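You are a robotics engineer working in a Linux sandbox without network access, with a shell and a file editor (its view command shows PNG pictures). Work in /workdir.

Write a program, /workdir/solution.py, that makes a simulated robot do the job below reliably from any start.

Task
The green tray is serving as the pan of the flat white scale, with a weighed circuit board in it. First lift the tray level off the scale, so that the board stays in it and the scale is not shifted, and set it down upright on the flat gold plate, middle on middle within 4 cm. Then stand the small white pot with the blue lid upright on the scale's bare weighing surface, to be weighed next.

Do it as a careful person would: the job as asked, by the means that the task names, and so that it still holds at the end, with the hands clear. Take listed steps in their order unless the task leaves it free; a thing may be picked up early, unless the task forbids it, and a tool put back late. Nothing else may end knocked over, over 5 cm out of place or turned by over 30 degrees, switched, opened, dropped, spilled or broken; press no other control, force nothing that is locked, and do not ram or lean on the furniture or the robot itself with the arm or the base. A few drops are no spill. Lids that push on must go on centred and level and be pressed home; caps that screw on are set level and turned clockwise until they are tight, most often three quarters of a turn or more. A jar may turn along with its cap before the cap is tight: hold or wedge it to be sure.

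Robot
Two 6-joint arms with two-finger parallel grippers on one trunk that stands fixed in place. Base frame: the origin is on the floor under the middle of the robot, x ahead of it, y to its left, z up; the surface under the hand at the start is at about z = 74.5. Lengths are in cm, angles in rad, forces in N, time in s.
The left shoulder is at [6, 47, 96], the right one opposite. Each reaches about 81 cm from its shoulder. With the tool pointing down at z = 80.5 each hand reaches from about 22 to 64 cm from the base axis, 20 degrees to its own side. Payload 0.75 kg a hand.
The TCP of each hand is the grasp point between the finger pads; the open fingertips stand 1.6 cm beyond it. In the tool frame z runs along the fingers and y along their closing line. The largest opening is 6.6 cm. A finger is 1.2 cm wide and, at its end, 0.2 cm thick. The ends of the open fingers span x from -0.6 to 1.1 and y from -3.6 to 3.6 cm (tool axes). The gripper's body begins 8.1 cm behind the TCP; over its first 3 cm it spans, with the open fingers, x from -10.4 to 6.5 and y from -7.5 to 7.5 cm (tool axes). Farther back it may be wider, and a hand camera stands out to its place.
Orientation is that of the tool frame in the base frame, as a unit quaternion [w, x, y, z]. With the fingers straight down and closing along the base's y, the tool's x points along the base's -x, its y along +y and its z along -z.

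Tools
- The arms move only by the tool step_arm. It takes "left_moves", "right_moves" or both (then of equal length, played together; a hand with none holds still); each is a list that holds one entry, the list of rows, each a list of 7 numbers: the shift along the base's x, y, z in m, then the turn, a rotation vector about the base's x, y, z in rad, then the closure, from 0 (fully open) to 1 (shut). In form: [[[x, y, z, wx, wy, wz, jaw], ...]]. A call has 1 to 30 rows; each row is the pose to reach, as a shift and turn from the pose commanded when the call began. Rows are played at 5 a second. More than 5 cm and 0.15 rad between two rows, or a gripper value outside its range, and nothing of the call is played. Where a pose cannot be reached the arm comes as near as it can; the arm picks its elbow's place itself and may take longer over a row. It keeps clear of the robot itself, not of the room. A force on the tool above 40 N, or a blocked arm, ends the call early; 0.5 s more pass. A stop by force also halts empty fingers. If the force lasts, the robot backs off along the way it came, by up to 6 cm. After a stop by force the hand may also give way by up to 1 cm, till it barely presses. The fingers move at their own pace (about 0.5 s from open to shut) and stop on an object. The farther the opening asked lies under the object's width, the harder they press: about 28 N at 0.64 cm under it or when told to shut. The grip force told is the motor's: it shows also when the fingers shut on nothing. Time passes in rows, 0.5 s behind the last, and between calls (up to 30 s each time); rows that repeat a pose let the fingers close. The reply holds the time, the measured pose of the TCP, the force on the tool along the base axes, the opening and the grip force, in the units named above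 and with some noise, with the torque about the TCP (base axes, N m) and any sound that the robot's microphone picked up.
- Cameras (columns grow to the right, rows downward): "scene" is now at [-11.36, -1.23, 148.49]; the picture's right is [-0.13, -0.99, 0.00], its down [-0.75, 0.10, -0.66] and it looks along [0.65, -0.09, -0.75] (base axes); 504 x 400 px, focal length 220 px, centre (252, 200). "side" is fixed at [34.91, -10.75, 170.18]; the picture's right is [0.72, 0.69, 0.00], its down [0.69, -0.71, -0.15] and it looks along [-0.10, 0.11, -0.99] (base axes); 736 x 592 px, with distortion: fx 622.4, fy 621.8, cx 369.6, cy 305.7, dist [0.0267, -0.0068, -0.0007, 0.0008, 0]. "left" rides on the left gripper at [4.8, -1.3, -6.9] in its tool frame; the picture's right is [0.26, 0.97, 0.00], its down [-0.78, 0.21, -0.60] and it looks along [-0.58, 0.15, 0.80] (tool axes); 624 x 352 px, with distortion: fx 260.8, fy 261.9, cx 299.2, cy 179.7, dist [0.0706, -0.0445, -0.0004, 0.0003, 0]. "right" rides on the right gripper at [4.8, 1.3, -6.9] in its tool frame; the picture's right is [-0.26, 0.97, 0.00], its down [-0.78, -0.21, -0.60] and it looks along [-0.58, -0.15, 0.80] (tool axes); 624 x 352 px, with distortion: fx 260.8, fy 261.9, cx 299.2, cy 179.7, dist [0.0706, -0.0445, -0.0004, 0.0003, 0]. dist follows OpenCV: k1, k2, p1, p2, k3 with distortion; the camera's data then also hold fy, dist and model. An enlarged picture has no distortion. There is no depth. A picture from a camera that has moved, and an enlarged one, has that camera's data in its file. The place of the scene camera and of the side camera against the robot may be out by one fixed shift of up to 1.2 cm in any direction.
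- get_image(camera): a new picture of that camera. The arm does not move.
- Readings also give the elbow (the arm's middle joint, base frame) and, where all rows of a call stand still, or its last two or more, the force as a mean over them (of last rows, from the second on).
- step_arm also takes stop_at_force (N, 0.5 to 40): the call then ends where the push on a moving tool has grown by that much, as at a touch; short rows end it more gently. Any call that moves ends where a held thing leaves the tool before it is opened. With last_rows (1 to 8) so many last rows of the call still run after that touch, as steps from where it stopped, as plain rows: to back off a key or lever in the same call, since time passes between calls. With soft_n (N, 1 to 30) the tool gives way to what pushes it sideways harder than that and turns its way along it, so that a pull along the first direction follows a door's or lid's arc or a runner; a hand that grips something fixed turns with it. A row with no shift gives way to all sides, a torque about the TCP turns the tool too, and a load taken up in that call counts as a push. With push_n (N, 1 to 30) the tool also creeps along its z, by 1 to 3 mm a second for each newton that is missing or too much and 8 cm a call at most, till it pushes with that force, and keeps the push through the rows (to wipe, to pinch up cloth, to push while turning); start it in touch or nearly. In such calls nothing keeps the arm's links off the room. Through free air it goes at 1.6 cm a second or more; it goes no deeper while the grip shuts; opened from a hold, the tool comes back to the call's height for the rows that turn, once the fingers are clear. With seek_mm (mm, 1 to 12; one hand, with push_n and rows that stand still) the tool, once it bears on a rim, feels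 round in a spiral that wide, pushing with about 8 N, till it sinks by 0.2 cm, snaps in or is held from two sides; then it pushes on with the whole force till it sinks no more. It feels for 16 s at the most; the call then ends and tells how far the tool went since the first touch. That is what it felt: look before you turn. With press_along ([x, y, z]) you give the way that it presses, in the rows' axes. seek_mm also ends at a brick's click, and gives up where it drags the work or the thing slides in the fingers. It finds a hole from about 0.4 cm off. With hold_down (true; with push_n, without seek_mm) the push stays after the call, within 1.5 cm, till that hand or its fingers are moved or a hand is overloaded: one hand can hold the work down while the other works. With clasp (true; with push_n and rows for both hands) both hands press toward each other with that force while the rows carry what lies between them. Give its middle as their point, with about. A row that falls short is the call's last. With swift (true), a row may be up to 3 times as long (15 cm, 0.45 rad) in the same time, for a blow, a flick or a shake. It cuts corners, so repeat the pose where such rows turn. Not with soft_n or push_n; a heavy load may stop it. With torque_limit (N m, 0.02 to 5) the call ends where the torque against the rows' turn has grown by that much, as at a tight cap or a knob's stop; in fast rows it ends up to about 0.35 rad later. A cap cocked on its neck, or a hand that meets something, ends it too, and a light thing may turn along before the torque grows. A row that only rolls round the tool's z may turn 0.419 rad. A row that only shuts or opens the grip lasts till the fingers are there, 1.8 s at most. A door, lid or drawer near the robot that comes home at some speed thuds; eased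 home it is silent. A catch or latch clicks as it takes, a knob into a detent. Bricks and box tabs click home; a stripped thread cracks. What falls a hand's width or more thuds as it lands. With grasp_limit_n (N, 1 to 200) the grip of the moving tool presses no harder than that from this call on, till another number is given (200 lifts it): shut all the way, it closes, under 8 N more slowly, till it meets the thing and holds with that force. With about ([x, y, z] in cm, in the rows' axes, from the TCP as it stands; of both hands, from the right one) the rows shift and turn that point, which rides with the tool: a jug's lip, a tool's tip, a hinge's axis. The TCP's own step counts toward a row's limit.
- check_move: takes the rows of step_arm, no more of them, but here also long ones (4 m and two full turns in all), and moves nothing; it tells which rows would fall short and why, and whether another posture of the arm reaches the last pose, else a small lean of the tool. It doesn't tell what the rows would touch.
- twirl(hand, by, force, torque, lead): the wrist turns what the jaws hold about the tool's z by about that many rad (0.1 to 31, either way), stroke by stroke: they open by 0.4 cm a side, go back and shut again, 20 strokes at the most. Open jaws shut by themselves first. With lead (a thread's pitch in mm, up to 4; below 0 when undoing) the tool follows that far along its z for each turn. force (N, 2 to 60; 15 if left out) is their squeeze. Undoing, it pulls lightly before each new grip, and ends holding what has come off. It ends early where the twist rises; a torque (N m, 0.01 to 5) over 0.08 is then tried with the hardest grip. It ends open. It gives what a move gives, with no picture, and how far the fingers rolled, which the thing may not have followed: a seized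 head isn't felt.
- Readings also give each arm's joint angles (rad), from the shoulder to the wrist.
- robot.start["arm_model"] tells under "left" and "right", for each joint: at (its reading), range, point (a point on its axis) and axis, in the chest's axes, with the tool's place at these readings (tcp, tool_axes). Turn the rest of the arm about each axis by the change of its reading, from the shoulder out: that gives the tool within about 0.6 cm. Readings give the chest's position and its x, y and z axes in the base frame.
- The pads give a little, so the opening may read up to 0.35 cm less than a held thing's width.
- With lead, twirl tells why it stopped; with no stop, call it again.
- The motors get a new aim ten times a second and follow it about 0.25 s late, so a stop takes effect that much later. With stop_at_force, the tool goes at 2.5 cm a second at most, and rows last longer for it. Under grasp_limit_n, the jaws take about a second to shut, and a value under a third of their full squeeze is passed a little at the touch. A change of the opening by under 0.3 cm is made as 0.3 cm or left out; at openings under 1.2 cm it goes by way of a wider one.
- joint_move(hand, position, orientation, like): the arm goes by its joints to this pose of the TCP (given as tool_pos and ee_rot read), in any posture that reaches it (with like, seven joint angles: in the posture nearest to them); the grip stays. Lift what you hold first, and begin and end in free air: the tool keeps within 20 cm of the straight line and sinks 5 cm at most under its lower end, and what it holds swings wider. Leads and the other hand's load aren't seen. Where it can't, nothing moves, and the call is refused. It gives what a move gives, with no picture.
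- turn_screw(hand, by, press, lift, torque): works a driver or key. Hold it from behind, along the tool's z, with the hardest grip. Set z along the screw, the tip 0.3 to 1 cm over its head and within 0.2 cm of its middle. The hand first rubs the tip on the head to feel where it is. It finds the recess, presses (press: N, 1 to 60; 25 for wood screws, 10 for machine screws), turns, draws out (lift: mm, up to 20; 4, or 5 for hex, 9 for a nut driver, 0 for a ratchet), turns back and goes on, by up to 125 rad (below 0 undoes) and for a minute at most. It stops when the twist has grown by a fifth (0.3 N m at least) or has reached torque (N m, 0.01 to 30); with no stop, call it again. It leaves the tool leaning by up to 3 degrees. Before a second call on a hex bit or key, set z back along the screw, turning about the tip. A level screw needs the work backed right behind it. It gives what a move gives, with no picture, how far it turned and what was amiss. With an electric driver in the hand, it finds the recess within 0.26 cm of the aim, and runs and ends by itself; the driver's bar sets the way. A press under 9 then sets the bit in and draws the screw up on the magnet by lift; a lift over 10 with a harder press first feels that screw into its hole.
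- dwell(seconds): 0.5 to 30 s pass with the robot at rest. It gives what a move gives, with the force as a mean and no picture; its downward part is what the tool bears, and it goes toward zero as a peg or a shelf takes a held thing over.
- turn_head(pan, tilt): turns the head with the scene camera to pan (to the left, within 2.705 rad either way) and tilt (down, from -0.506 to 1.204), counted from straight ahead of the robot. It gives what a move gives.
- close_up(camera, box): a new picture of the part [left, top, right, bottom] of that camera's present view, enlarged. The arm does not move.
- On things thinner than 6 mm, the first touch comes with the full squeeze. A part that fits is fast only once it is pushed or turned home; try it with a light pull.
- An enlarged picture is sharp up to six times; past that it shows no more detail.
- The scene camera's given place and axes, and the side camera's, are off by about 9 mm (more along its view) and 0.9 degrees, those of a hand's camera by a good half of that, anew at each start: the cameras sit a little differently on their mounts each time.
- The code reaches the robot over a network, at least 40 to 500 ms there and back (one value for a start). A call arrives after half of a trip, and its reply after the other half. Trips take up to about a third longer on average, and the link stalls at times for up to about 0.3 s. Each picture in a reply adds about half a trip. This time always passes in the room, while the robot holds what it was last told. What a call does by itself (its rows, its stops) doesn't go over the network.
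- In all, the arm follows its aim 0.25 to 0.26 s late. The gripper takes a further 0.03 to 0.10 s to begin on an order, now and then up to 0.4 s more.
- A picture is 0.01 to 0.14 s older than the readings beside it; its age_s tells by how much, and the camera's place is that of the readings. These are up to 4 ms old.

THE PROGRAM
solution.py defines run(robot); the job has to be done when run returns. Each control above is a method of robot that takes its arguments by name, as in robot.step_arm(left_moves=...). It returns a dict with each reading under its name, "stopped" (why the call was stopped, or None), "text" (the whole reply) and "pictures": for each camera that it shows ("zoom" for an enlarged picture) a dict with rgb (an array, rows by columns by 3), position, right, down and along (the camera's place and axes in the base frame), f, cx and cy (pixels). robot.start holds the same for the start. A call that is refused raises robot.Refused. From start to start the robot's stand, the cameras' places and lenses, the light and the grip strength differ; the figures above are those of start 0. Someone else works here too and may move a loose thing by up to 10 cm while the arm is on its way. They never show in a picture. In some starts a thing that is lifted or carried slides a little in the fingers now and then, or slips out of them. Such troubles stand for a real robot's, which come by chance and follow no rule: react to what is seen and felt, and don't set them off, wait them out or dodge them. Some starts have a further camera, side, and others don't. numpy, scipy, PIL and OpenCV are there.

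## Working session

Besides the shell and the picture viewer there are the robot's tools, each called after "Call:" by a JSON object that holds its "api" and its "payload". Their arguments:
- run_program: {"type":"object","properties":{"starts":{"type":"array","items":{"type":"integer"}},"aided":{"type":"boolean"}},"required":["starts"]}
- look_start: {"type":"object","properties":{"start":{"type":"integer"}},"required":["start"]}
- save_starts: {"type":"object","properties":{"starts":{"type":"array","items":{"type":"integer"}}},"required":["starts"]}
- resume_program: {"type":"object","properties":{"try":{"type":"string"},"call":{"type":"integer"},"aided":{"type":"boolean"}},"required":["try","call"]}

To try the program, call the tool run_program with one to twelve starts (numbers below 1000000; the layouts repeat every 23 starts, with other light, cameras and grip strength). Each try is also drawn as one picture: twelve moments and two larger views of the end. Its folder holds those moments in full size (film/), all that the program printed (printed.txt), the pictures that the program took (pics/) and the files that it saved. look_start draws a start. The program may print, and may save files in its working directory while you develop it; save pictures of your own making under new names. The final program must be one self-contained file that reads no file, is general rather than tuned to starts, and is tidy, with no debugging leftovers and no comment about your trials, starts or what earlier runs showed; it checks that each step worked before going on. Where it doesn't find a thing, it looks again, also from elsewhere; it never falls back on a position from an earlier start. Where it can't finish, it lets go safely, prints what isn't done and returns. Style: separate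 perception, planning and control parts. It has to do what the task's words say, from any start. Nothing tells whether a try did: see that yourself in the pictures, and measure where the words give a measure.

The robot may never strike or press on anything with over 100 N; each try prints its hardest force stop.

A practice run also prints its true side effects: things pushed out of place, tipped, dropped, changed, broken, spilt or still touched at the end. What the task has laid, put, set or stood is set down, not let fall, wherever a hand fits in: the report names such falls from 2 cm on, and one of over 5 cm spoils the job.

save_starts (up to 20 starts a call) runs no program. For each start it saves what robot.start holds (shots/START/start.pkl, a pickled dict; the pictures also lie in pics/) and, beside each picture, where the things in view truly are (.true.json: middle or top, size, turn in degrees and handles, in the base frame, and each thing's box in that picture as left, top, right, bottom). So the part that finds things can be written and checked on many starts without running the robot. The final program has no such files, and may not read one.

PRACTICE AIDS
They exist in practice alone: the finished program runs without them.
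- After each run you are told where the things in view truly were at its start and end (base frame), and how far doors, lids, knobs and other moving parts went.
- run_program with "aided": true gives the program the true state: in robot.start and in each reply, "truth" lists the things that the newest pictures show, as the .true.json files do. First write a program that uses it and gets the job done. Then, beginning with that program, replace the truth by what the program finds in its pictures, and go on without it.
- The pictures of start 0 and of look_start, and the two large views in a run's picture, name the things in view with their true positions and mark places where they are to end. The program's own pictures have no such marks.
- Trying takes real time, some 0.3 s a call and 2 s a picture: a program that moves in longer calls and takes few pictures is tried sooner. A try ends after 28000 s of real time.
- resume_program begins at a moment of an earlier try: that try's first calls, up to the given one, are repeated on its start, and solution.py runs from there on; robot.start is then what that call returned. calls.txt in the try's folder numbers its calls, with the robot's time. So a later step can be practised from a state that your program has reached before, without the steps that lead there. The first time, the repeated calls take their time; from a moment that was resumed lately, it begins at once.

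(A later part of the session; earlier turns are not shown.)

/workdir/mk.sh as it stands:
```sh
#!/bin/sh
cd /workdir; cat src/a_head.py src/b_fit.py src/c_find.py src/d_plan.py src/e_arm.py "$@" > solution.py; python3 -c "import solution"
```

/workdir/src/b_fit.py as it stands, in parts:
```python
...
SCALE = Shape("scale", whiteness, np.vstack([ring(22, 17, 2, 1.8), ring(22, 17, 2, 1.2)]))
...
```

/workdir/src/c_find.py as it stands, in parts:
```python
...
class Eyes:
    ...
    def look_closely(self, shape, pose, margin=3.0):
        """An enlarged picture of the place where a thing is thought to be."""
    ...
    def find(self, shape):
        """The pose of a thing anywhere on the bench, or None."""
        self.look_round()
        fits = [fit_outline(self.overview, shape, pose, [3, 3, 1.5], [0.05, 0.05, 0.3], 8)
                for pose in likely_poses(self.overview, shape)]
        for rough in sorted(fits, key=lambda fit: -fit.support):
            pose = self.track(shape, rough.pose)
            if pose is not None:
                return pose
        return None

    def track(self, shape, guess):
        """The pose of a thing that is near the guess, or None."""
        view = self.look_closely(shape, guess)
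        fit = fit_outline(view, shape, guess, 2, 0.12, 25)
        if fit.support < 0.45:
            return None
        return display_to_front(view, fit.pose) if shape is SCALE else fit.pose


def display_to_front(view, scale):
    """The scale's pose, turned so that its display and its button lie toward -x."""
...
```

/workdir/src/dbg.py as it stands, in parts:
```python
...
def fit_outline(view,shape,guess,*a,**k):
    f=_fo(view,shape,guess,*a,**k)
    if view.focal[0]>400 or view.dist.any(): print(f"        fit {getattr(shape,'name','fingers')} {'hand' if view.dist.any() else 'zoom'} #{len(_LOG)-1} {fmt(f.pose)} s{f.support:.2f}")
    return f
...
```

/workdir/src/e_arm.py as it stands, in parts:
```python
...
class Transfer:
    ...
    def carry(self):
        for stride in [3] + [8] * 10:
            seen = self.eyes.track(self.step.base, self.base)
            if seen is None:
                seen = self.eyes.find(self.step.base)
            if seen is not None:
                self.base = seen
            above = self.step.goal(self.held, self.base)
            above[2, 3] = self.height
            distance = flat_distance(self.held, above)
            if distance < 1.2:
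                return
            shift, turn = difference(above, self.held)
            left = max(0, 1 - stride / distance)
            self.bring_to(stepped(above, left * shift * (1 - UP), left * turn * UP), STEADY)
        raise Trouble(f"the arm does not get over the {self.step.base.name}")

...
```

```bash
cd /workdir && grep -n "fit scale\|pot local\|TRUE" runs/006_start0/trace.txt | cut -c1-230 | head -70
```

```text
1:      get_image  TRUE tray [42.0, 5.0, 78.8] y-90 t0 z76.3 TRUE plate [37.0, -16.0, 74.8] y-90 t1 z74.3 TRUE pot [37.0, 23.0, 76.9] y-90 t0 z74.5 TRUE scale [40.0, 5.0, 75.4] y-90 t0 z74.5
15: 13.3 r by [0. 0. 0.] [0. 0. 0.] -> [42.16, -2.52, 79.87] [ 6.9 -3.4  2.6] F[-0. -3.  4.] w0.23 g27.6 grasp_limit_n=200   TRUE tray [42.0, 4.8, 78.8] y-90 t0 z76.3
17: 15.1 r by [0.  0.  1.9] [-0.  0.  0.] -> [41.88, -2.83, 80.24] [ 5.5 -2.4  2.6] F[ -8. -11.  -4.] w0.23 g28.3   TRUE tray [41.6, 4.5, 79.1] y-90 t1 z76.3
19: 16.7 r by [0.3 0.3 1.5] [ 1. -1. -0.] -> [42.13, -2.51, 81.16] [ 5.8 -2.5  2.3] F[-3. -6. -6.] w0.23 g28.1   TRUE tray [41.9, 4.9, 79.9] y-90 t2 z77.1
21: 18.1 r by [ 0.1 -0.   0.5] [ 1. -1.  0.] -> [42.14, -2.47, 81.08] [ 6.2 -2.9  2.2] F[19. 22. -6.] w0.23 g27.6   TRUE tray [42.0, 4.9, 79.9] y-90 t1 z77.1
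23: 19.5 r by [ 0.1 -0.   0.6] [ 1. -0.  0.] -> [42.04, -2.39, 81.7] [ 7.3 -3.4  2.6] F[17. 21. -6.] w0.23 g28.2   TRUE tray [41.8, 5.0, 80.6] y-90 t0 z78.1
26: 21.6 r by [-0.4 -3.  -0.3] [-0.  0. -0.] -> [41.7, -5.4, 81.77] [ 7.6 -3.1  2.8] F[16. 19. -7.] w0.23 g27.3   TRUE tray [41.4, 2.0, 80.7] y-90 t0 z78.2
29: 24.3 r by [-1.1 -7.9 -0.3] [-0. -0. -0.] -> [40.65, -13.12, 82.01] [ 7.6 -3.2  2.5] F[14. 14. -7.] w0.23 g27.8   TRUE tray [40.4, -5.6, 81.0] y-90 t0 z78.5
32: 27.1 r by [-1.1 -7.9 -0.6] [-1.  0.  0.] -> [39.49, -20.99, 81.91] [ 7.7 -2.9  2.8] F[12. 10. -7.] w0.23 g28.5   TRUE tray [39.2, -13.3, 81.1] y-90 t1 z78.4
36: 29.7 r by [-0.2 -2.7 -0.6] [-1. -0.  0.] -> [39.39, -23.67, 81.41] [ 7.  -3.2  2.9] F[10.  8. -6.] w0.23 g27.8   TRUE tray [39.0, -16.0, 80.4] y-90 t0 z77.9
38:      close_up  TRUE tray [39.0, -16.0, 80.5] y-90 t0 z77.9
40: 32.0 r by [-0.1 -0.  -2.4] [-0.  0.  0.] -> [39.77, -23.53, 80.5] [ 7.7 -5.1  3.1] F[2. 2. 5.] w0.23 g27.7   TRUE tray [39.5, -15.8, 79.6] y-90 t2 z76.7
42: 33.6 r by [-0.5 -0.1 -1.5] [-1.  2.  0.] -> [39.18, -23.76, 78.91] [ 7.  -3.   3.1] F[-6. -3.  2.] w0.23 g27.9   TRUE tray [38.9, -16.1, 78.0] y-90 t0 z75.4
44: 35.0 r by [-0.  -0.  -0.4] [0. 0. 0.] -> [39.18, -23.78, 78.52] [ 6.9 -3.   3.1] F[-2. -2.  4.] w0.23 g27.6   TRUE tray [38.9, -16.1, 77.6] y-90 t0 z75.0
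45: 36.1 r by [-0.  -0.  -0.4] [0. 0. 0.] -> [39.23, -23.75, 78.23] [ 6.9 -3.   3.1] F[-1. -1.  6.] w0.23 g28.2   TRUE tray [38.9, -16.1, 77.3] y-90 t0 z74.7
46: 37.1 r by [-0.  -0.  -0.4] [0. 0. 0.] -> [39.31, -23.67, 78.19] [ 7.1 -3.2  2.9] F[-2. -2. 13.] w0.23 g28.6   TRUE tray [39.0, -16.0, 77.2] y-90 t1 z74.6
54:        fit scale zoom #32 [40.9   5.22 74.3 ] r[-0.   0.3  0.2] s1.00
56:pot local [-2.94 18.08  0.09] 0.02278237430480965
67: 58.4 l by [0. 0. 0.] [0. 0. 0.] -> [37.21, 22.97, 79.12] [0.1 0.3 0.2] F[ 5. -2.  5.] w4.28 g15.9 grasp_limit_n=18   TRUE pot [37.0, 23.1, 76.9] y-90 t0 z74.5
69: 60.6 l by [ 0.  -0.1  3.6] [ 1.  0. -0.] -> [36.69, 23.33, 81.33] [2.6 2.6 0.1] F[-4.  4. -8.] w4.28 g16.4   TRUE pot [36.4, 23.6, 79.1] y-90 t3 z76.5
71: 62.2 l by [ 0.6 -0.5  1.3] [-1. -1.  0.] -> [37.32, 22.87, 82.51] [1.8 1.5 0.1] F[-3.  2. -9.] w4.28 g16.6   TRUE pot [37.1, 23.1, 80.3] y-90 t2 z77.8
73:        fit scale zoom #43 [40.91  5.22 74.29] r[0.  0.3 0.2] s1.00
74: 64.3 l by [ 0.7 -2.9 -0.1] [-0. -0.  0.] -> [38.41, 19.85, 83.57] [ 0.5 -0.1  0.1] F[-12.  11.  -0.] w4.28 g16.6   TRUE pot [38.3, 20.0, 81.3] y-90 t1 z78.9
76:        fit scale zoom #45 [40.91  5.22 74.29] r[-0.   0.3  0.2] s1.00
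77: 67.0 l by [ 1.9 -7.9 -1.2] [ 1.  2. -0.] -> [40.38, 12.01, 82.23] [1.5 1.6 0.2] F[-14.  16.   1.] w4.28 g16.3   TRUE pot [40.2, 12.2, 80.0] y-90 t2 z77.5
79:        fit scale zoom #47 [40.9   5.22 74.29] r[-0.   0.3  0.1] s0.77
80: 69.8 l by [-2.  -7.3  0.2] [-0. -0.  0.] -> [38.44, 4.78, 82.38] [1.7 1.5 0.2] F[-16.  21.   0.] w4.28 g16.3   TRUE pot [38.3, 5.0, 80.1] y-90 t2 z77.6
82:        fit scale zoom #49 [40.91  5.22 74.3 ] r[  -0.4    0.  -179.9] s0.77
83: 71.5 l by [-0.  -0.1 -0.8] [-0. -0.  0.] -> [38.52, 4.4, 81.98] [1.  1.  0.2] F[ 2. -1.  4.] w4.28 g16.3   TRUE pot [38.4, 4.6, 79.7] y-90 t1 z77.2
85: 72.9 l by [-0.  -0.  -0.4] [0. 0. 0.] -> [38.5, 4.39, 81.5] [1.1 1.1 0.2] F[-0.  2.  4.] w4.28 g16.2   TRUE pot [38.4, 4.6, 79.2] y-90 t1 z76.8
86: 73.9 l by [-0.  -0.  -0.4] [0. 0. 0.] -> [38.5, 4.42, 81.06] [1.3 1.1 0.2] F[-4.  5.  4.] w4.28 g16.0   TRUE pot [38.4, 4.6, 78.8] y-90 t1 z76.3
87: 75.0 l by [-0.  -0.  -0.4] [0. 0. 0.] -> [38.56, 4.29, 80.96] [1.  1.  0.2] F[-2.  3.  7.] w4.28 g16.3   TRUE pot [38.5, 4.5, 78.7] y-90 t1 z76.3
88: 76.1 l by [0.  0.  0.7] [0. 0. 0.] -> [38.49, 4.37, 81.01] [1.3 1.3 0.2] F[-6.  7.  1.] w4.28 g15.9   TRUE pot [38.4, 4.6, 78.7] y-90 t1 z76.3
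89: 78.0 l by [0. 0. 0.] [0. 0. 0.] -> [38.45, 4.41, 81.04] [1.4 1.3 0.2] F[-6.  8. -0.] w6.58 g0.1   TRUE pot [38.4, 4.7, 78.7] y-90 t0 z76.3
93:        fit scale zoom #52 [40.9   5.22 74.3 ] r[0.  0.3 0.2] s1.00
95:pot local [-1.53 -0.31  1.77] 0.0224818624612901
105: 97.0 l by [0. 0. 0.] [0. 0. 0.] -> [38.49, 4.65, 80.94] [-0.1  0.5  0.2] F[ 2. -5.  7.] w4.28 g16.0 grasp_limit_n=18   TRUE pot [38.4, 4.8, 78.7] y-90 t0 z76.3
107: 98.8 l by [-0.  -0.1  1.8] [ 2. -0. -0.] -> [38.29, 4.78, 82.08] [1.8 1.  0.2] F[-14.  18.   0.] w4.28 g16.3   TRUE pot [38.2, 5.0, 79.8] y-90 t2 z77.3
109:        fit scale zoom #62 [40.8   5.22 74.24] r[0.1 1.2 0.2] s0.75
111:101.6 l by [-0.  -0.  -0.4] [0. 0. 0.] -> [38.38, 4.69, 81.72] [1.7 0.9 0.2] F[-8. 11.  3.] w4.28 g16.4   TRUE pot [38.2, 4.9, 79.5] y-90 t2 z77.0
112:102.7 l by [-0.  -0.  -0.4] [0. 0. 0.] -> [38.5, 4.49, 81.64] [1.3 0.5 0.2] F[ 3. -5.  5.] w4.28 g15.8   TRUE pot [38.4, 4.7, 79.4] y-90 t1 z76.9
113:103.7 l by [-0.  -0.  -0.4] [0. 0. 0.] -> [38.54, 4.47, 81.25] [1.3 0.5 0.2] F[ 3. -4.  6.] w4.28 g17.2   TRUE pot [38.4, 4.7, 79.0] y-90 t1 z76.5
114:104.8 l by [-0.  -0.  -0.4] [0. 0. 0.] -> [38.55, 4.45, 81.0] [1.1 0.5 0.2] F[ 2. -3.  6.] w4.28 g17.0   TRUE pot [38.4, 4.7, 78.7] y-90 t1 z76.3
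115:105.9 l by [-0.  -0.  -0.4] [0. 0. 0.] -> [38.65, 4.31, 80.95] [0.8 0.2 0.2] F[ 5. -7. 11.] w4.28 g16.4   TRUE pot [38.5, 4.5, 78.7] y-90 t1 z76.3
116:107.0 l by [0.  0.  0.7] [0. 0. 0.] -> [38.64, 4.33, 80.94] [0.8 0.2 0.2] F[ 8. -9.  5.] w4.28 g16.6   TRUE pot [38.5, 4.5, 78.7] y-90 t1 z76.2
117:108.9 l by [0. 0. 0.] [0. 0. 0.] -> [38.63, 4.35, 80.99] [0.9 0.2 0.2] F[-9. 10. -0.] w6.58 g0.2   TRUE pot [38.5, 4.5, 78.7] y-90 t0 z76.3
121:        fit scale zoom #64 [40.9   5.22 74.3 ] r[0.  0.3 0.2] s1.00
123:pot local [-1.32 -0.44  1.72] 0.028253573010504178
133:128.1 l by [0. 0. 0.] [0. 0. 0.] -> [38.64, 4.5, 80.84] [0.1 0.5 0.1] F[-6.  6.  3.] w4.28 g16.7 grasp_limit_n=18   TRUE pot [38.5, 4.7, 78.7] y-90 t0 z76.3
135:129.8 l by [ 0.  -0.1  1.8] [ 1.  0. -0.] -> [38.65, 4.83, 81.96] [1.9 1.1 0.1] F[-12.  17.  -2.] w4.28 g16.6   TRUE pot [38.5, 5.1, 79.8] y-90 t2 z77.3
136:      get_image  TRUE pot [38.5, 5.0, 79.9] y-90 t2 z77.4
138:        fit scale zoom #74 [40.91  5.22 74.3 ] r[0.  0.2 0.1] s0.75
139:131.6 l by [-0.  -0.  -0.4] [0. 0. 0.] -> [38.71, 4.64, 82.04] [1.7 0.9 0. ] F[-1.  1.  2.] w4.28 g16.7   TRUE pot [38.6, 4.9, 79.9] y-90 t2 z77.4
140:132.6 l by [-0.  -0.  -0.4] [0. 0. 0.] -> [38.82, 4.52, 82.0] [1.3 0.6 0. ] F[ 2. -1.  4.] w4.28 g16.0   TRUE pot [38.7, 4.7, 79.9] y-90 t1 z77.4
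141:133.7 l by [-0.  -0.  -0.4] [0. 0. 0.] -> [38.87, 4.46, 81.65] [1.3 0.6 0. ] F[-0.  1.  4.] w4.28 g17.0   TRUE pot [38.7, 4.7, 79.5] y-90 t1 z77.1
142:134.8 l by [-0.  -0.  -0.4] [0. 0. 0.] -> [38.89, 4.41, 81.36] [1.  0.3 0. ] F[ 4. -6.  6.] w4.28 g16.6   TRUE pot [38.7, 4.6, 79.2] y-90 t1 z76.8
143:135.9 l by [-0.  -0.  -0.4] [0. 0. 0.] -> [38.89, 4.4, 81.01] [1.  0.3 0. ] F[ 5. -5.  5.] w4.28 g16.1   TRUE pot [38.7, 4.6, 78.9] y-90 t1 z76.4
144:137.0 l by [-0.  -0.  -0.4] [0. 0. 0.] -> [38.93, 4.33, 80.85] [0.9 0.3 0. ] F[  9. -10.  10.] w4.28 g16.1   TRUE pot [38.8, 4.5, 78.7] y-90 t1 z76.3
145:138.0 l by [-0.  -0.  -0.4] [0. 0. 0.] -> [39.0, 4.23, 80.84] [0.6 0.  0. ] F[ 8. -8. 12.] w4.28 g16.7   TRUE pot [38.9, 4.4, 78.7] y-90 t0 z76.3
147:141.0 l by [0. 0. 0.] [0. 0. 0.] -> [38.97, 4.27, 80.86] [0.7 0.1 0.1] F[-6.  8. -1.] w6.58 g0.1   TRUE pot [38.9, 4.5, 78.7] y-90 t0 z76.3
151:        fit scale zoom #76 [40.9   5.22 74.3 ] r[0.  0.3 0.2] s1.00
153:pot local [-0.96 -0.54  1.72] 0.030078570614586075
164:161.2 l by [0. 0. 0.] [0. 0. 0.] -> [38.91, 4.45, 80.83] [0.2 0.6 0.1] F[-13.  16.   1.] w4.29 g16.2 grasp_limit_n=18   TRUE pot [38.9, 4.6, 78.7] y-90 t0 z76.3
166:163.1 l by [ 0.  -0.1  1.7] [ 2.  0. -0.] -> [39.04, 4.44, 82.53] [1.5 1.1 0.1] F[-11.  16.  -0.] w4.29 g16.0   TRUE pot [39.0, 4.6, 80.4] y-90 t1 z77.9
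167:      get_image  TRUE pot [39.0, 4.6, 80.4] y-90 t1 z78.0
169:      close_up  TRUE pot [39.0, 4.6, 80.5] y-90 t1 z78.0
170:        fit scale zoom #86 [40.42  5.32 73.84] r[1.8 5.6 1.2] s0.68
171:165.0 l by [-0.9  0.2 -0.3] [ 2.  5. -0.] -> [38.03, 4.54, 82.35] [3.9 6.  0.1] F[-17.  21.  -0.] w4.29 g15.3   TRUE pot [37.8, 4.8, 80.3] y-90 t6 z77.5
172:      get_image  TRUE pot [37.8, 4.8, 80.2] y-90 t6 z77.5
174:      close_up  TRUE pot [37.8, 4.8, 80.3] y-90 t6 z77.5
```

```bash
cd /workdir && python3 - <<'E'
import re
p='src/c_find.py'; s=open(p).read()
s=s.replace('''            pose = self.track(shape, rough.pose)
            if pose is not None:
                return pose
        return None

    def track(self, shape, guess):
        """The pose of a thing that is near the guess, or None."""
        view = self.look_closely(shape, guess)
        fit = fit_outline(view, shape, guess, 2, 0.12, 25)
        if fit.support < 0.45:
            return None
        return display_to_front(view, fit.pose) if shape is SCALE else fit.pose
''','''            view = self.look_closely(shape, rough.pose)
            fit = fit_outline(view, shape, rough.pose, 2, 0.12, 25)
            if fit.support > 0.45:
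                return display_to_front(view, fit.pose) if shape is SCALE else fit.pose
        return None

    def track(self, shape, guess, free=True):
        """The pose of a thing that is near the guess, or None."""
        view = self.look_closely(shape, guess)
        doubts = (2, 0.12) if free else ([2, 2, 0.01], [0.001, 0.001, 0.12])
        fit = fit_outline(view, shape, guess, *doubts, 25)
        return fit.pose if fit.support > 0.45 else None
''')
open(p,'w').write(s)
p='src/e_arm.py'; s=open(p).read()
s=s.replace("self.eyes.track(self.step.base, self.base)","self.eyes.track(self.step.base, self.base, free=False)")
open(p,'w').write(s)
E
./mk.sh src/dbg.py; df -h /workdir | tail -1; du -sh runs
```

```text
/dev/vda        252G  2.2G   79G   3% /
616M	runs
```

Call:
{"api": "run_program", "payload": {"starts": [6,7,9,10,11,12,13,14], "aided": true}}

```text
start 6: the program ran to its end; ended at 205 s after 253 calls; force stops 0; side effects: none; picture: runs/007_start6/film.png
truly, at the start (base frame, cm): green parts tray middle [42.0, 5.0, 78.8], turned -90.0 degrees; build plate middle [37.0, -16.0, 74.8], turned -90.0 degrees; parcel desiccant pot middle [37.0, 23.0, 76.9], turned -90.0 degrees; parts scale pan top [41.8, 5.0, 76.3], turned -90.0 degrees; parts scale middle [40.0, 5.0, 75.4], turned -90.0 degrees; desiccant pot lid middle [37.0, 23.0, 78.9], turned -90.0 degrees; parts scale tare button middle [31.4, -0.5, 76.4], slid to -0.0 (shut 0.0, open 0.2); circuit board middle [42.0, 5.0, 77.4], turned -90.0 degrees; small casing middle [59.0, 20.0, 76.8], turned -86.0 degrees; rough large casing middle [60.1, -27.1, 78.5], turned 93.0 degrees; vented lid middle [58.0, -0.5, 74.7], turned -97.0 degrees; vented lid middle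 [61.0, -9.5, 74.7], turned -101.0 degrees; prepared casing middle [59.0, 35.5, 76.8], turned 3.0 degrees; small casing middle [60.0, 10.0, 76.8], turned -99.0 degrees
truly, at the end (base frame, cm): green parts tray middle [38.7, -16.0, 77.2], turned -90.0 degrees; build plate middle [37.0, -16.0, 74.8], turned -90.0 degrees; parcel desiccant pot middle [41.6, 4.9, 78.7], turned -96.0 degrees; parts scale pan top [41.8, 5.0, 76.3], turned -90.0 degrees; parts scale middle [40.0, 5.0, 75.4], turned -90.0 degrees; circuit board middle [38.7, -16.0, 75.8], turned -90.0 degrees; desiccant pot lid middle [41.6, 4.9, 80.7], turned -96.0 degrees; rough large casing middle [60.1, -27.1, 78.5], turned 93.0 degrees; sanding block middle [57.0, -45.0, 76.0], turned -5.0 degrees; prepared casing middle [59.0, 35.5, 76.8], turned 3.0 degrees; small casing middle [59.0, 20.0, 76.8], turned -86.0 degrees; parts scale tare button middle [31.4, -0.5, 76.4], slid to -0.0 (shut 0.0, open 0.2); prepared casing middle [58.5, 50.5, 76.8], turned -2.0 degrees; small casing middle [60.0, 10.0, 76.8], turned -99.0 degrees
truly, parts that move: parts scale tare button slides from 0 (shut) to 2 (open) mm: -0 at the start, -0 to -0 on the way, -0 at the end
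Looking again: the fingers did not get round the pot.
NOT DONE pot

start 7: the program ran to its end; ended at 173 s after 163 calls; force stops 2, the hardest at 40 N; side effects: none; picture: runs/007_start7/film.png
truly, at the start (base frame, cm): green parts tray middle [42.0, 10.0, 78.8], turned -90.0 degrees; build plate middle [37.0, -11.0, 74.8], turned -90.0 degrees; parcel desiccant pot middle [37.0, 28.0, 76.9], turned -90.0 degrees; parts scale pan top [41.8, 10.0, 76.3], turned -90.0 degrees; parts scale middle [40.0, 10.0, 75.4], turned -90.0 degrees; parts scale tare button middle [31.4, 4.5, 76.4], slid to -0.0 (shut 0.0, open 0.2); circuit board middle [42.0, 10.0, 77.4], turned -90.0 degrees; desiccant pot lid middle [37.0, 28.0, 78.9], turned -90.0 degrees; vented lid middle [58.0, 4.5, 74.7], turned -97.0 degrees; vented lid middle [61.0, -4.5, 74.7], turned -101.0 degrees; small casing middle [59.0, 25.0, 76.8], turned -86.0 degrees; rough large casing middle [60.1, -22.1, 78.5], turned 93.0 degrees; small casing middle [60.0, 15.0, 76.8], turned -99.0 degrees; prepared casing middle [59.0, 40.5, 76.8], turned 3.0 degrees; rubber stamp middle [74.5, -7.5, 78.4], turned -90.0 degrees; prepared casing middle [58.5, 55.5, 76.8], turned -2.0 degrees
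truly, at the end (base frame, cm): green parts tray middle [39.0, -11.2, 77.2], turned -90.0 degrees; build plate middle [37.0, -11.0, 74.8], turned -90.0 degrees; parcel desiccant pot middle [41.1, 9.3, 78.7], turned -91.0 degrees; parts scale pan top [41.8, 10.0, 76.3], turned -90.0 degrees; parts scale middle [40.0, 10.0, 75.4], turned -90.0 degrees; circuit board middle [38.9, -11.3, 75.8], turned -90.0 degrees; desiccant pot lid middle [41.1, 9.3, 80.7], turned -91.0 degrees; sanding block middle [57.0, -40.0, 76.0], turned -5.0 degrees; rough large casing middle [60.1, -22.1, 78.5], turned 93.0 degrees; prepared casing middle [59.0, 40.5, 76.8], turned 3.0 degrees; small casing middle [59.0, 25.0, 76.8], turned -86.0 degrees; parts scale tare button middle [31.4, 4.5, 76.4], slid to -0.0 (shut 0.0, open 0.2); prepared casing middle [58.5, 55.5, 76.8], turned -2.0 degrees; small casing middle [60.0, 15.0, 76.8], turned -99.0 degrees; wiping cloth middle [60.4, -55.5, 74.8], its own corners [[55.0, -50.5, 74.6], [54.8, -51.0, 74.8], [55.0, -51.1, 75.0], [55.3, -50.7, 75.2]], 27% lying open
truly, parts that move: parts scale tare button slides from 0 (shut) to 2 (open) mm: -0 at the start, -0 to -0 on the way, -0 at the end
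Looking again: the right arm was stopped: stopped in row 2 (right hand): the force on the tool passed its limit at 40 N (the readings are from after the stop); the commanded pose is now the measured one.
Looking again: the right arm was stopped: stopped in row 2 (right hand): the force on the tool passed its limit at 40 N (the readings are from after the stop); the commanded pose is now the measured one.
Done.

start 9: the program ran to its end; ended at 115 s after 97 calls; force stops 0; side effects: none; picture: runs/007_start9/film.png
truly, at the start (base frame, cm): green parts tray middle [42.0, 10.0, 78.8], turned -90.0 degrees; build plate middle [37.0, -11.0, 74.8], turned -90.0 degrees; parcel desiccant pot middle [37.0, 28.0, 76.9], turned -90.0 degrees; parts scale pan top [41.8, 10.0, 76.3], turned -90.0 degrees; parts scale middle [40.0, 10.0, 75.4], turned -90.0 degrees; desiccant pot lid middle [37.0, 28.0, 78.9], turned -90.0 degrees; parts scale tare button middle [31.4, 4.5, 76.4], slid to -0.0 (shut 0.0, open 0.2); circuit board middle [42.0, 10.0, 77.4], turned -90.0 degrees; small casing middle [59.0, 25.0, 76.8], turned -86.0 degrees; prepared casing middle [59.0, 40.5, 76.8], turned 3.0 degrees; small casing middle [60.0, 15.0, 76.8], turned -99.0 degrees; vented lid middle [58.0, 4.5, 74.7], turned -97.0 degrees; prepared casing middle [58.5, 55.5, 76.8], turned -2.0 degrees; rough large casing middle [60.1, -22.1, 78.5], turned 93.0 degrees
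truly, at the end (base frame, cm): green parts tray middle [39.1, -11.4, 77.2], turned -90.0 degrees; build plate middle [37.0, -11.0, 74.8], turned -90.0 degrees; parcel desiccant pot middle [41.5, 9.4, 78.7], turned -89.0 degrees; parts scale pan top [41.8, 10.0, 76.3], turned -90.0 degrees; parts scale middle [40.0, 10.0, 75.4], turned -90.0 degrees; desiccant pot lid middle [41.5, 9.4, 80.7], turned -89.0 degrees; circuit board middle [39.1, -11.4, 75.8], turned -90.0 degrees; sanding block middle [57.0, -40.0, 76.0], turned -5.0 degrees; parts scale tare button middle [31.4, 4.5, 76.4], slid to -0.0 (shut 0.0, open 0.2); prepared casing middle [59.0, 40.5, 76.8], turned 3.0 degrees; rough large casing middle [60.1, -22.1, 78.5], turned 93.0 degrees; small casing middle [59.0, 25.0, 76.8], turned -86.0 degrees; prepared casing middle [58.5, 55.5, 76.8], turned -2.0 degrees; small casing middle [60.0, 15.0, 76.8], turned -99.0 degrees; wiping cloth middle [60.4, -55.5, 74.8], its own corners [[55.0, -50.5, 74.6], [54.8, -51.0, 74.8], [55.0, -51.1, 75.0], [55.3, -50.7, 75.2]], 27% lying open
truly, parts that move: parts scale tare button slides from 0 (shut) to 2 (open) mm: -0 at the start, -0 to -0 on the way, -0 at the end
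Done.

start 10: the program ran to its end; ended at 58 s after 86 calls; force stops 0; side effects: none; picture: runs/007_start10/film.png
truly, at the start (base frame, cm): green parts tray middle [37.0, 5.0, 78.8], turned -90.0 degrees; build plate middle [32.0, -16.0, 74.8], turned -90.0 degrees; parcel desiccant pot middle [32.0, 23.0, 76.9], turned -90.0 degrees; parts scale pan top [36.8, 5.0, 76.3], turned -90.0 degrees; parts scale middle [35.0, 5.0, 75.4], turned -90.0 degrees; desiccant pot lid middle [32.0, 23.0, 78.9], turned -90.0 degrees; small casing middle [54.0, 20.0, 76.8], turned -86.0 degrees; parts scale tare button middle [26.4, -0.5, 76.4], slid to -0.0 (shut 0.0, open 0.2); circuit board middle [37.0, 5.0, 77.4], turned -90.0 degrees; prepared casing middle [54.0, 35.5, 76.8], turned 3.0 degrees; small casing middle [55.0, 10.0, 76.8], turned -99.0 degrees; vented lid middle [71.0, 21.0, 79.2], turned -2.0 degrees; vented lid middle [53.0, -0.5, 74.7], turned -97.0 degrees; press power switch middle [70.5, 33.7, 79.0], turned to -12.0 degrees (shut -12.0, open 12.0); prepared casing middle [53.5, 50.5, 76.8], turned -2.0 degrees; finished small casing middle [71.0, 21.0, 76.8], turned -2.0 degrees
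truly, at the end (base frame, cm): green parts tray middle [34.0, -16.0, 77.2], turned -90.0 degrees; build plate middle [32.0, -16.0, 74.8], turned -90.0 degrees; parcel desiccant pot middle [32.0, 23.0, 76.9], turned -90.0 degrees; parts scale pan top [36.8, 5.0, 76.3], turned -90.0 degrees; parts scale middle [35.0, 5.0, 75.4], turned -90.0 degrees; desiccant pot lid middle [32.0, 23.0, 78.9], turned -90.0 degrees; circuit board middle [33.9, -16.1, 75.8], turned -90.0 degrees; prepared casing middle [54.0, 35.5, 76.8], turned 3.0 degrees; rough large casing middle [55.2, -27.0, 78.5], turned 93.0 degrees; sanding block middle [52.0, -45.0, 76.0], turned -5.0 degrees; small casing middle [54.0, 20.0, 76.8], turned -86.0 degrees; prepared casing middle [53.5, 50.5, 76.8], turned -2.0 degrees; parts scale tare button middle [26.4, -0.5, 76.4], slid to -0.0 (shut 0.0, open 0.2); small casing middle [55.0, 10.0, 76.8], turned -99.0 degrees; vented lid middle [56.0, -9.5, 74.7], turned -101.0 degrees
truly, parts that move: parts scale tare button slides from 0 (shut) to 2 (open) mm: -0 at the start, -0 to -0 on the way, -0 at the end; press power switch turns from -12 (shut) to 12 (open) degrees: -12 at the start, -12 to -12 on the way, -12 at the end
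Looking again: the gold plate is not to be seen.
Looking again: the gold plate is not to be seen.
Looking again: the gold plate is not to be seen.
Looking again: the gold plate is not to be seen.
Looking again: the gold plate is not to be seen.
Looking again: the gold plate is not to be seen.
NOT DONE green tray

start 11: the program ran to its end; ended at 256 s after 234 calls; force stops 0; side effects: none; picture: runs/007_start11/film.png
truly, at the start (base frame, cm): green parts tray middle [37.0, 5.0, 78.8], turned -90.0 degrees; build plate middle [32.0, -16.0, 74.8], turned -90.0 degrees; parcel desiccant pot middle [32.0, 23.0, 76.9], turned -90.0 degrees; parts scale pan top [36.8, 5.0, 76.3], turned -90.0 degrees; parts scale middle [35.0, 5.0, 75.4], turned -90.0 degrees; desiccant pot lid middle [32.0, 23.0, 78.9], turned -90.0 degrees; prepared casing middle [54.0, 35.5, 76.8], turned 3.0 degrees; small casing middle [54.0, 20.0, 76.8], turned -86.0 degrees; parts scale tare button middle [26.4, -0.5, 76.4], slid to -0.0 (shut 0.0, open 0.2); circuit board middle [37.0, 5.0, 77.4], turned -90.0 degrees; small casing middle [55.0, 10.0, 76.8], turned -99.0 degrees; prepared casing middle [53.5, 50.5, 76.8], turned -2.0 degrees; vented lid middle [53.0, -0.5, 74.7], turned -97.0 degrees; vented lid middle [56.0, -9.5, 74.7], turned -101.0 degrees; rough large casing middle [55.1, -27.1, 78.5], turned 93.0 degrees; press power switch middle [70.5, 33.7, 79.0], turned to -12.0 degrees (shut -12.0, open 12.0)
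truly, at the end (base frame, cm): green parts tray middle [33.6, -16.0, 77.2], turned -89.0 degrees; build plate middle [32.0, -16.0, 74.8], turned -90.0 degrees; parcel desiccant pot middle [36.5, 4.8, 78.7], turned -91.0 degrees; parts scale pan top [36.8, 5.0, 76.3], turned -90.0 degrees; parts scale middle [35.0, 5.0, 75.4], turned -90.0 degrees; circuit board middle [33.6, -16.0, 75.8], turned -89.0 degrees; rough large casing middle [55.1, -27.1, 78.5], turned 93.0 degrees; sanding block middle [52.0, -45.0, 76.0], turned -5.0 degrees; prepared casing middle [54.0, 35.5, 76.8], turned 3.0 degrees; desiccant pot lid middle [36.5, 4.8, 80.7], turned -91.0 degrees; small casing middle [54.0, 20.0, 76.8], turned -86.0 degrees; prepared casing middle [53.5, 50.5, 76.8], turned -2.0 degrees; parts scale tare button middle [26.4, -0.5, 76.4], slid to -0.0 (shut 0.0, open 0.2); small casing middle [55.0, 10.0, 76.8], turned -99.0 degrees; vented lid middle [56.0, -9.5, 74.7], turned -101.0 degrees; wiping cloth middle [55.4, -60.5, 74.8], its own corners [[50.0, -55.5, 74.6], [49.8, -56.0, 74.8], [50.0, -56.1, 75.0], [50.3, -55.7, 75.2]], 27% lying open
truly, parts that move: parts scale tare button slides from 0 (shut) to 2 (open) mm: -0 at the start, -0 to -0 on the way, -0 at the end; press power switch turns from -12 (shut) to 12 (open) degrees: -12 at the start, -12 to -12 on the way, -12 at the end
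Done.

start 12: the program ran to its end; ended at 67 s after 93 calls; force stops 0; side effects: none; picture: runs/007_start12/film.png
truly, at the start (base frame, cm): green parts tray middle [37.0, 5.0, 78.8], turned -90.0 degrees; build plate middle [32.0, -16.0, 74.8], turned -90.0 degrees; parcel desiccant pot middle [32.0, 23.0, 76.9], turned -90.0 degrees; parts scale pan top [36.8, 5.0, 76.3], turned -90.0 degrees; parts scale middle [35.0, 5.0, 75.4], turned -90.0 degrees; desiccant pot lid middle [32.0, 23.0, 78.9], turned -90.0 degrees; circuit board middle [37.0, 5.0, 77.4], turned -90.0 degrees; small casing middle [54.0, 20.0, 76.8], turned -86.0 degrees; small casing middle [55.0, 10.0, 76.8], turned -99.0 degrees; parts scale tare button middle [26.4, -0.5, 76.4], slid to -0.0 (shut 0.0, open 0.2); prepared casing middle [54.0, 35.5, 76.8], turned 3.0 degrees; vented lid middle [53.0, -0.5, 74.7], turned -97.0 degrees; rough large casing middle [55.2, -27.0, 78.5], turned 93.0 degrees; vented lid middle [56.0, -9.5, 74.7], turned -101.0 degrees; vented lid middle [71.0, 21.0, 79.2], turned -2.0 degrees; finished small casing middle [71.0, 21.0, 76.8], turned -2.0 degrees
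truly, at the end (base frame, cm): green parts tray middle [33.9, -16.0, 77.2], turned -90.0 degrees; build plate middle [32.0, -16.0, 74.8], turned -90.0 degrees; parcel desiccant pot middle [36.6, 4.4, 78.7], turned -89.0 degrees; parts scale pan top [36.8, 5.0, 76.3], turned -90.0 degrees; parts scale middle [35.0, 5.0, 75.4], turned -90.0 degrees; circuit board middle [33.9, -16.0, 75.8], turned -90.0 degrees; rough large casing middle [55.2, -27.0, 78.5], turned 93.0 degrees; sanding block middle [52.0, -45.0, 76.0], turned -5.0 degrees; prepared casing middle [54.0, 35.5, 76.8], turned 3.0 degrees; desiccant pot lid middle [36.6, 4.4, 80.7], turned -89.0 degrees; small casing middle [54.0, 20.0, 76.8], turned -86.0 degrees; prepared casing middle [53.5, 50.5, 76.8], turned -2.0 degrees; parts scale tare button middle [26.4, -0.5, 76.4], slid to -0.0 (shut 0.0, open 0.2); small casing middle [55.0, 10.0, 76.8], turned -99.0 degrees; vented lid middle [56.0, -9.5, 74.7], turned -101.0 degrees; wiping cloth middle [55.4, -60.4, 74.8], its own corners [[50.0, -55.5, 74.6], [49.8, -56.0, 74.8], [50.1, -56.1, 75.0], [50.3, -55.6, 75.2]], 27% lying open
truly, parts that move: parts scale tare button slides from 0 (shut) to 2 (open) mm: -0 at the start, -0 to -0 on the way, -0 at the end; press power switch turns from -12 (shut) to 12 (open) degrees: -12 at the start, -12 to -12 on the way, -12 at the end
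Done.

start 13: the program ran to its end; ended at 48 s after 84 calls; force stops 0; side effects: none; picture: runs/007_start13/film.png
truly, at the start (base frame, cm): green parts tray middle [37.0, 5.0, 78.8], turned -90.0 degrees; build plate middle [32.0, -16.0, 74.8], turned -90.0 degrees; parcel desiccant pot middle [32.0, 23.0, 76.9], turned -90.0 degrees; parts scale pan top [36.8, 5.0, 76.3], turned -90.0 degrees; parts scale middle [35.0, 5.0, 75.4], turned -90.0 degrees; desiccant pot lid middle [32.0, 23.0, 78.9], turned -90.0 degrees; parts scale tare button middle [26.4, -0.5, 76.4], slid to -0.0 (shut 0.0, open 0.2); circuit board middle [37.0, 5.0, 77.4], turned -90.0 degrees; small casing middle [54.0, 20.0, 76.8], turned -86.0 degrees; small casing middle [55.0, 10.0, 76.8], turned -99.0 degrees; vented lid middle [53.0, -0.5, 74.7], turned -97.0 degrees; vented lid middle [56.0, -9.5, 74.7], turned -101.0 degrees; prepared casing middle [54.0, 35.5, 76.8], turned 3.0 degrees; rough large casing middle [55.1, -27.1, 78.5], turned 93.0 degrees
truly, at the end (base frame, cm): green parts tray middle [33.9, -16.2, 77.2], turned -90.0 degrees; build plate middle [32.0, -16.0, 74.8], turned -90.0 degrees; parcel desiccant pot middle [32.0, 23.0, 76.9], turned -90.0 degrees; parts scale pan top [36.8, 5.0, 76.3], turned -90.0 degrees; parts scale middle [35.0, 5.0, 75.4], turned -90.0 degrees; desiccant pot lid middle [32.0, 23.0, 78.9], turned -90.0 degrees; circuit board middle [33.9, -16.2, 75.8], turned -90.0 degrees; rough large casing middle [55.1, -27.1, 78.5], turned 93.0 degrees; sanding block middle [52.0, -45.0, 76.0], turned -5.0 degrees; prepared casing middle [54.0, 35.5, 76.8], turned 3.0 degrees; small casing middle [54.0, 20.0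, 76.8], turned -86.0 degrees; prepared casing middle [53.5, 50.5, 76.8], turned -2.0 degrees; parts scale tare button middle [26.4, -0.5, 76.4], slid to -0.0 (shut 0.0, open 0.2); small casing middle [55.0, 10.0, 76.8], turned -99.0 degrees; vented lid middle [56.0, -9.5, 74.7], turned -101.0 degrees; wiping cloth middle [55.4, -60.5, 74.8], its own corners [[50.0, -55.5, 74.6], [49.8, -56.0, 74.8], [50.0, -56.1, 75.0], [50.3, -55.7, 75.2]], 27% lying open
truly, parts that move: parts scale tare button slides from 0 (shut) to 2 (open) mm: -0 at the start, -0 to -0 on the way, -0 at the end; press power switch turns from -12 (shut) to 12 (open) degrees: -12 at the start, -12 to -12 on the way, -12 at the end
Looking again: the gold plate is not to be seen.
Looking again: the gold plate is not to be seen.
Looking again: the gold plate is not to be seen.
Looking again: the gold plate is not to be seen.
Looking again: the gold plate is not to be seen.
Looking again: the gold plate is not to be seen.
NOT DONE green tray

start 14: the program ran to its end; ended at 155 s after 156 calls; force stops 0; side effects: none; picture: runs/007_start14/film.png
truly, at the start (base frame, cm): green parts tray middle [37.0, 5.0, 78.8], turned -90.0 degrees; build plate middle [32.0, -16.0, 74.8], turned -90.0 degrees; parcel desiccant pot middle [32.0, 23.0, 76.9], turned -90.0 degrees; parts scale pan top [36.8, 5.0, 76.3], turned -90.0 degrees; parts scale middle [35.0, 5.0, 75.4], turned -90.0 degrees; desiccant pot lid middle [32.0, 23.0, 78.9], turned -90.0 degrees; parts scale tare button middle [26.4, -0.5, 76.4], slid to -0.0 (shut 0.0, open 0.2); circuit board middle [37.0, 5.0, 77.4], turned -90.0 degrees; small casing middle [54.0, 20.0, 76.8], turned -86.0 degrees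; prepared casing middle [54.0, 35.5, 76.8], turned 3.0 degrees; vented lid middle [53.0, -0.5, 74.7], turned -97.0 degrees; vented lid middle [56.0, -9.5, 74.7], turned -101.0 degrees; small casing middle [55.0, 10.0, 76.8], turned -99.0 degrees; rough large casing middle [55.2, -27.0, 78.5], turned 93.0 degrees; prepared casing middle [53.5, 50.5, 76.8], turned -2.0 degrees; vented lid middle [71.0, 21.0, 79.2], turned -2.0 degrees
truly, at the end (base frame, cm): green parts tray middle [33.9, -16.0, 77.2], turned -90.0 degrees; build plate middle [32.0, -16.0, 74.8], turned -90.0 degrees; parcel desiccant pot middle [36.6, 4.9, 78.7], turned -91.0 degrees; parts scale pan top [36.8, 5.0, 76.3], turned -90.0 degrees; parts scale middle [35.0, 5.0, 75.4], turned -90.0 degrees; circuit board middle [33.9, -16.0, 75.8], turned -90.0 degrees; sanding block middle [52.0, -45.0, 76.0], turned -5.0 degrees; rough large casing middle [55.2, -27.0, 78.5], turned 93.0 degrees; desiccant pot lid middle [36.6, 4.9, 80.7], turned -91.0 degrees; prepared casing middle [54.0, 35.5, 76.8], turned 3.0 degrees; small casing middle [54.0, 20.0, 76.8], turned -86.0 degrees; prepared casing middle [53.5, 50.5, 76.8], turned -2.0 degrees; parts scale tare button middle [26.4, -0.5, 76.4], slid to -0.0 (shut 0.0, open 0.2); small casing middle [55.0, 10.0, 76.8], turned -99.0 degrees; wiping cloth middle [55.4, -60.4, 74.8], its own corners [[50.0, -55.5, 74.6], [49.8, -56.0, 74.8], [50.1, -56.1, 75.0], [50.3, -55.6, 75.2]], 27% lying open; vented lid middle [56.0, -9.5, 74.7], turned -101.0 degrees
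truly, parts that move: parts scale tare button slides from 0 (shut) to 2 (open) mm: -0 at the start, -0 to -0 on the way, -0 at the end
Done.
```

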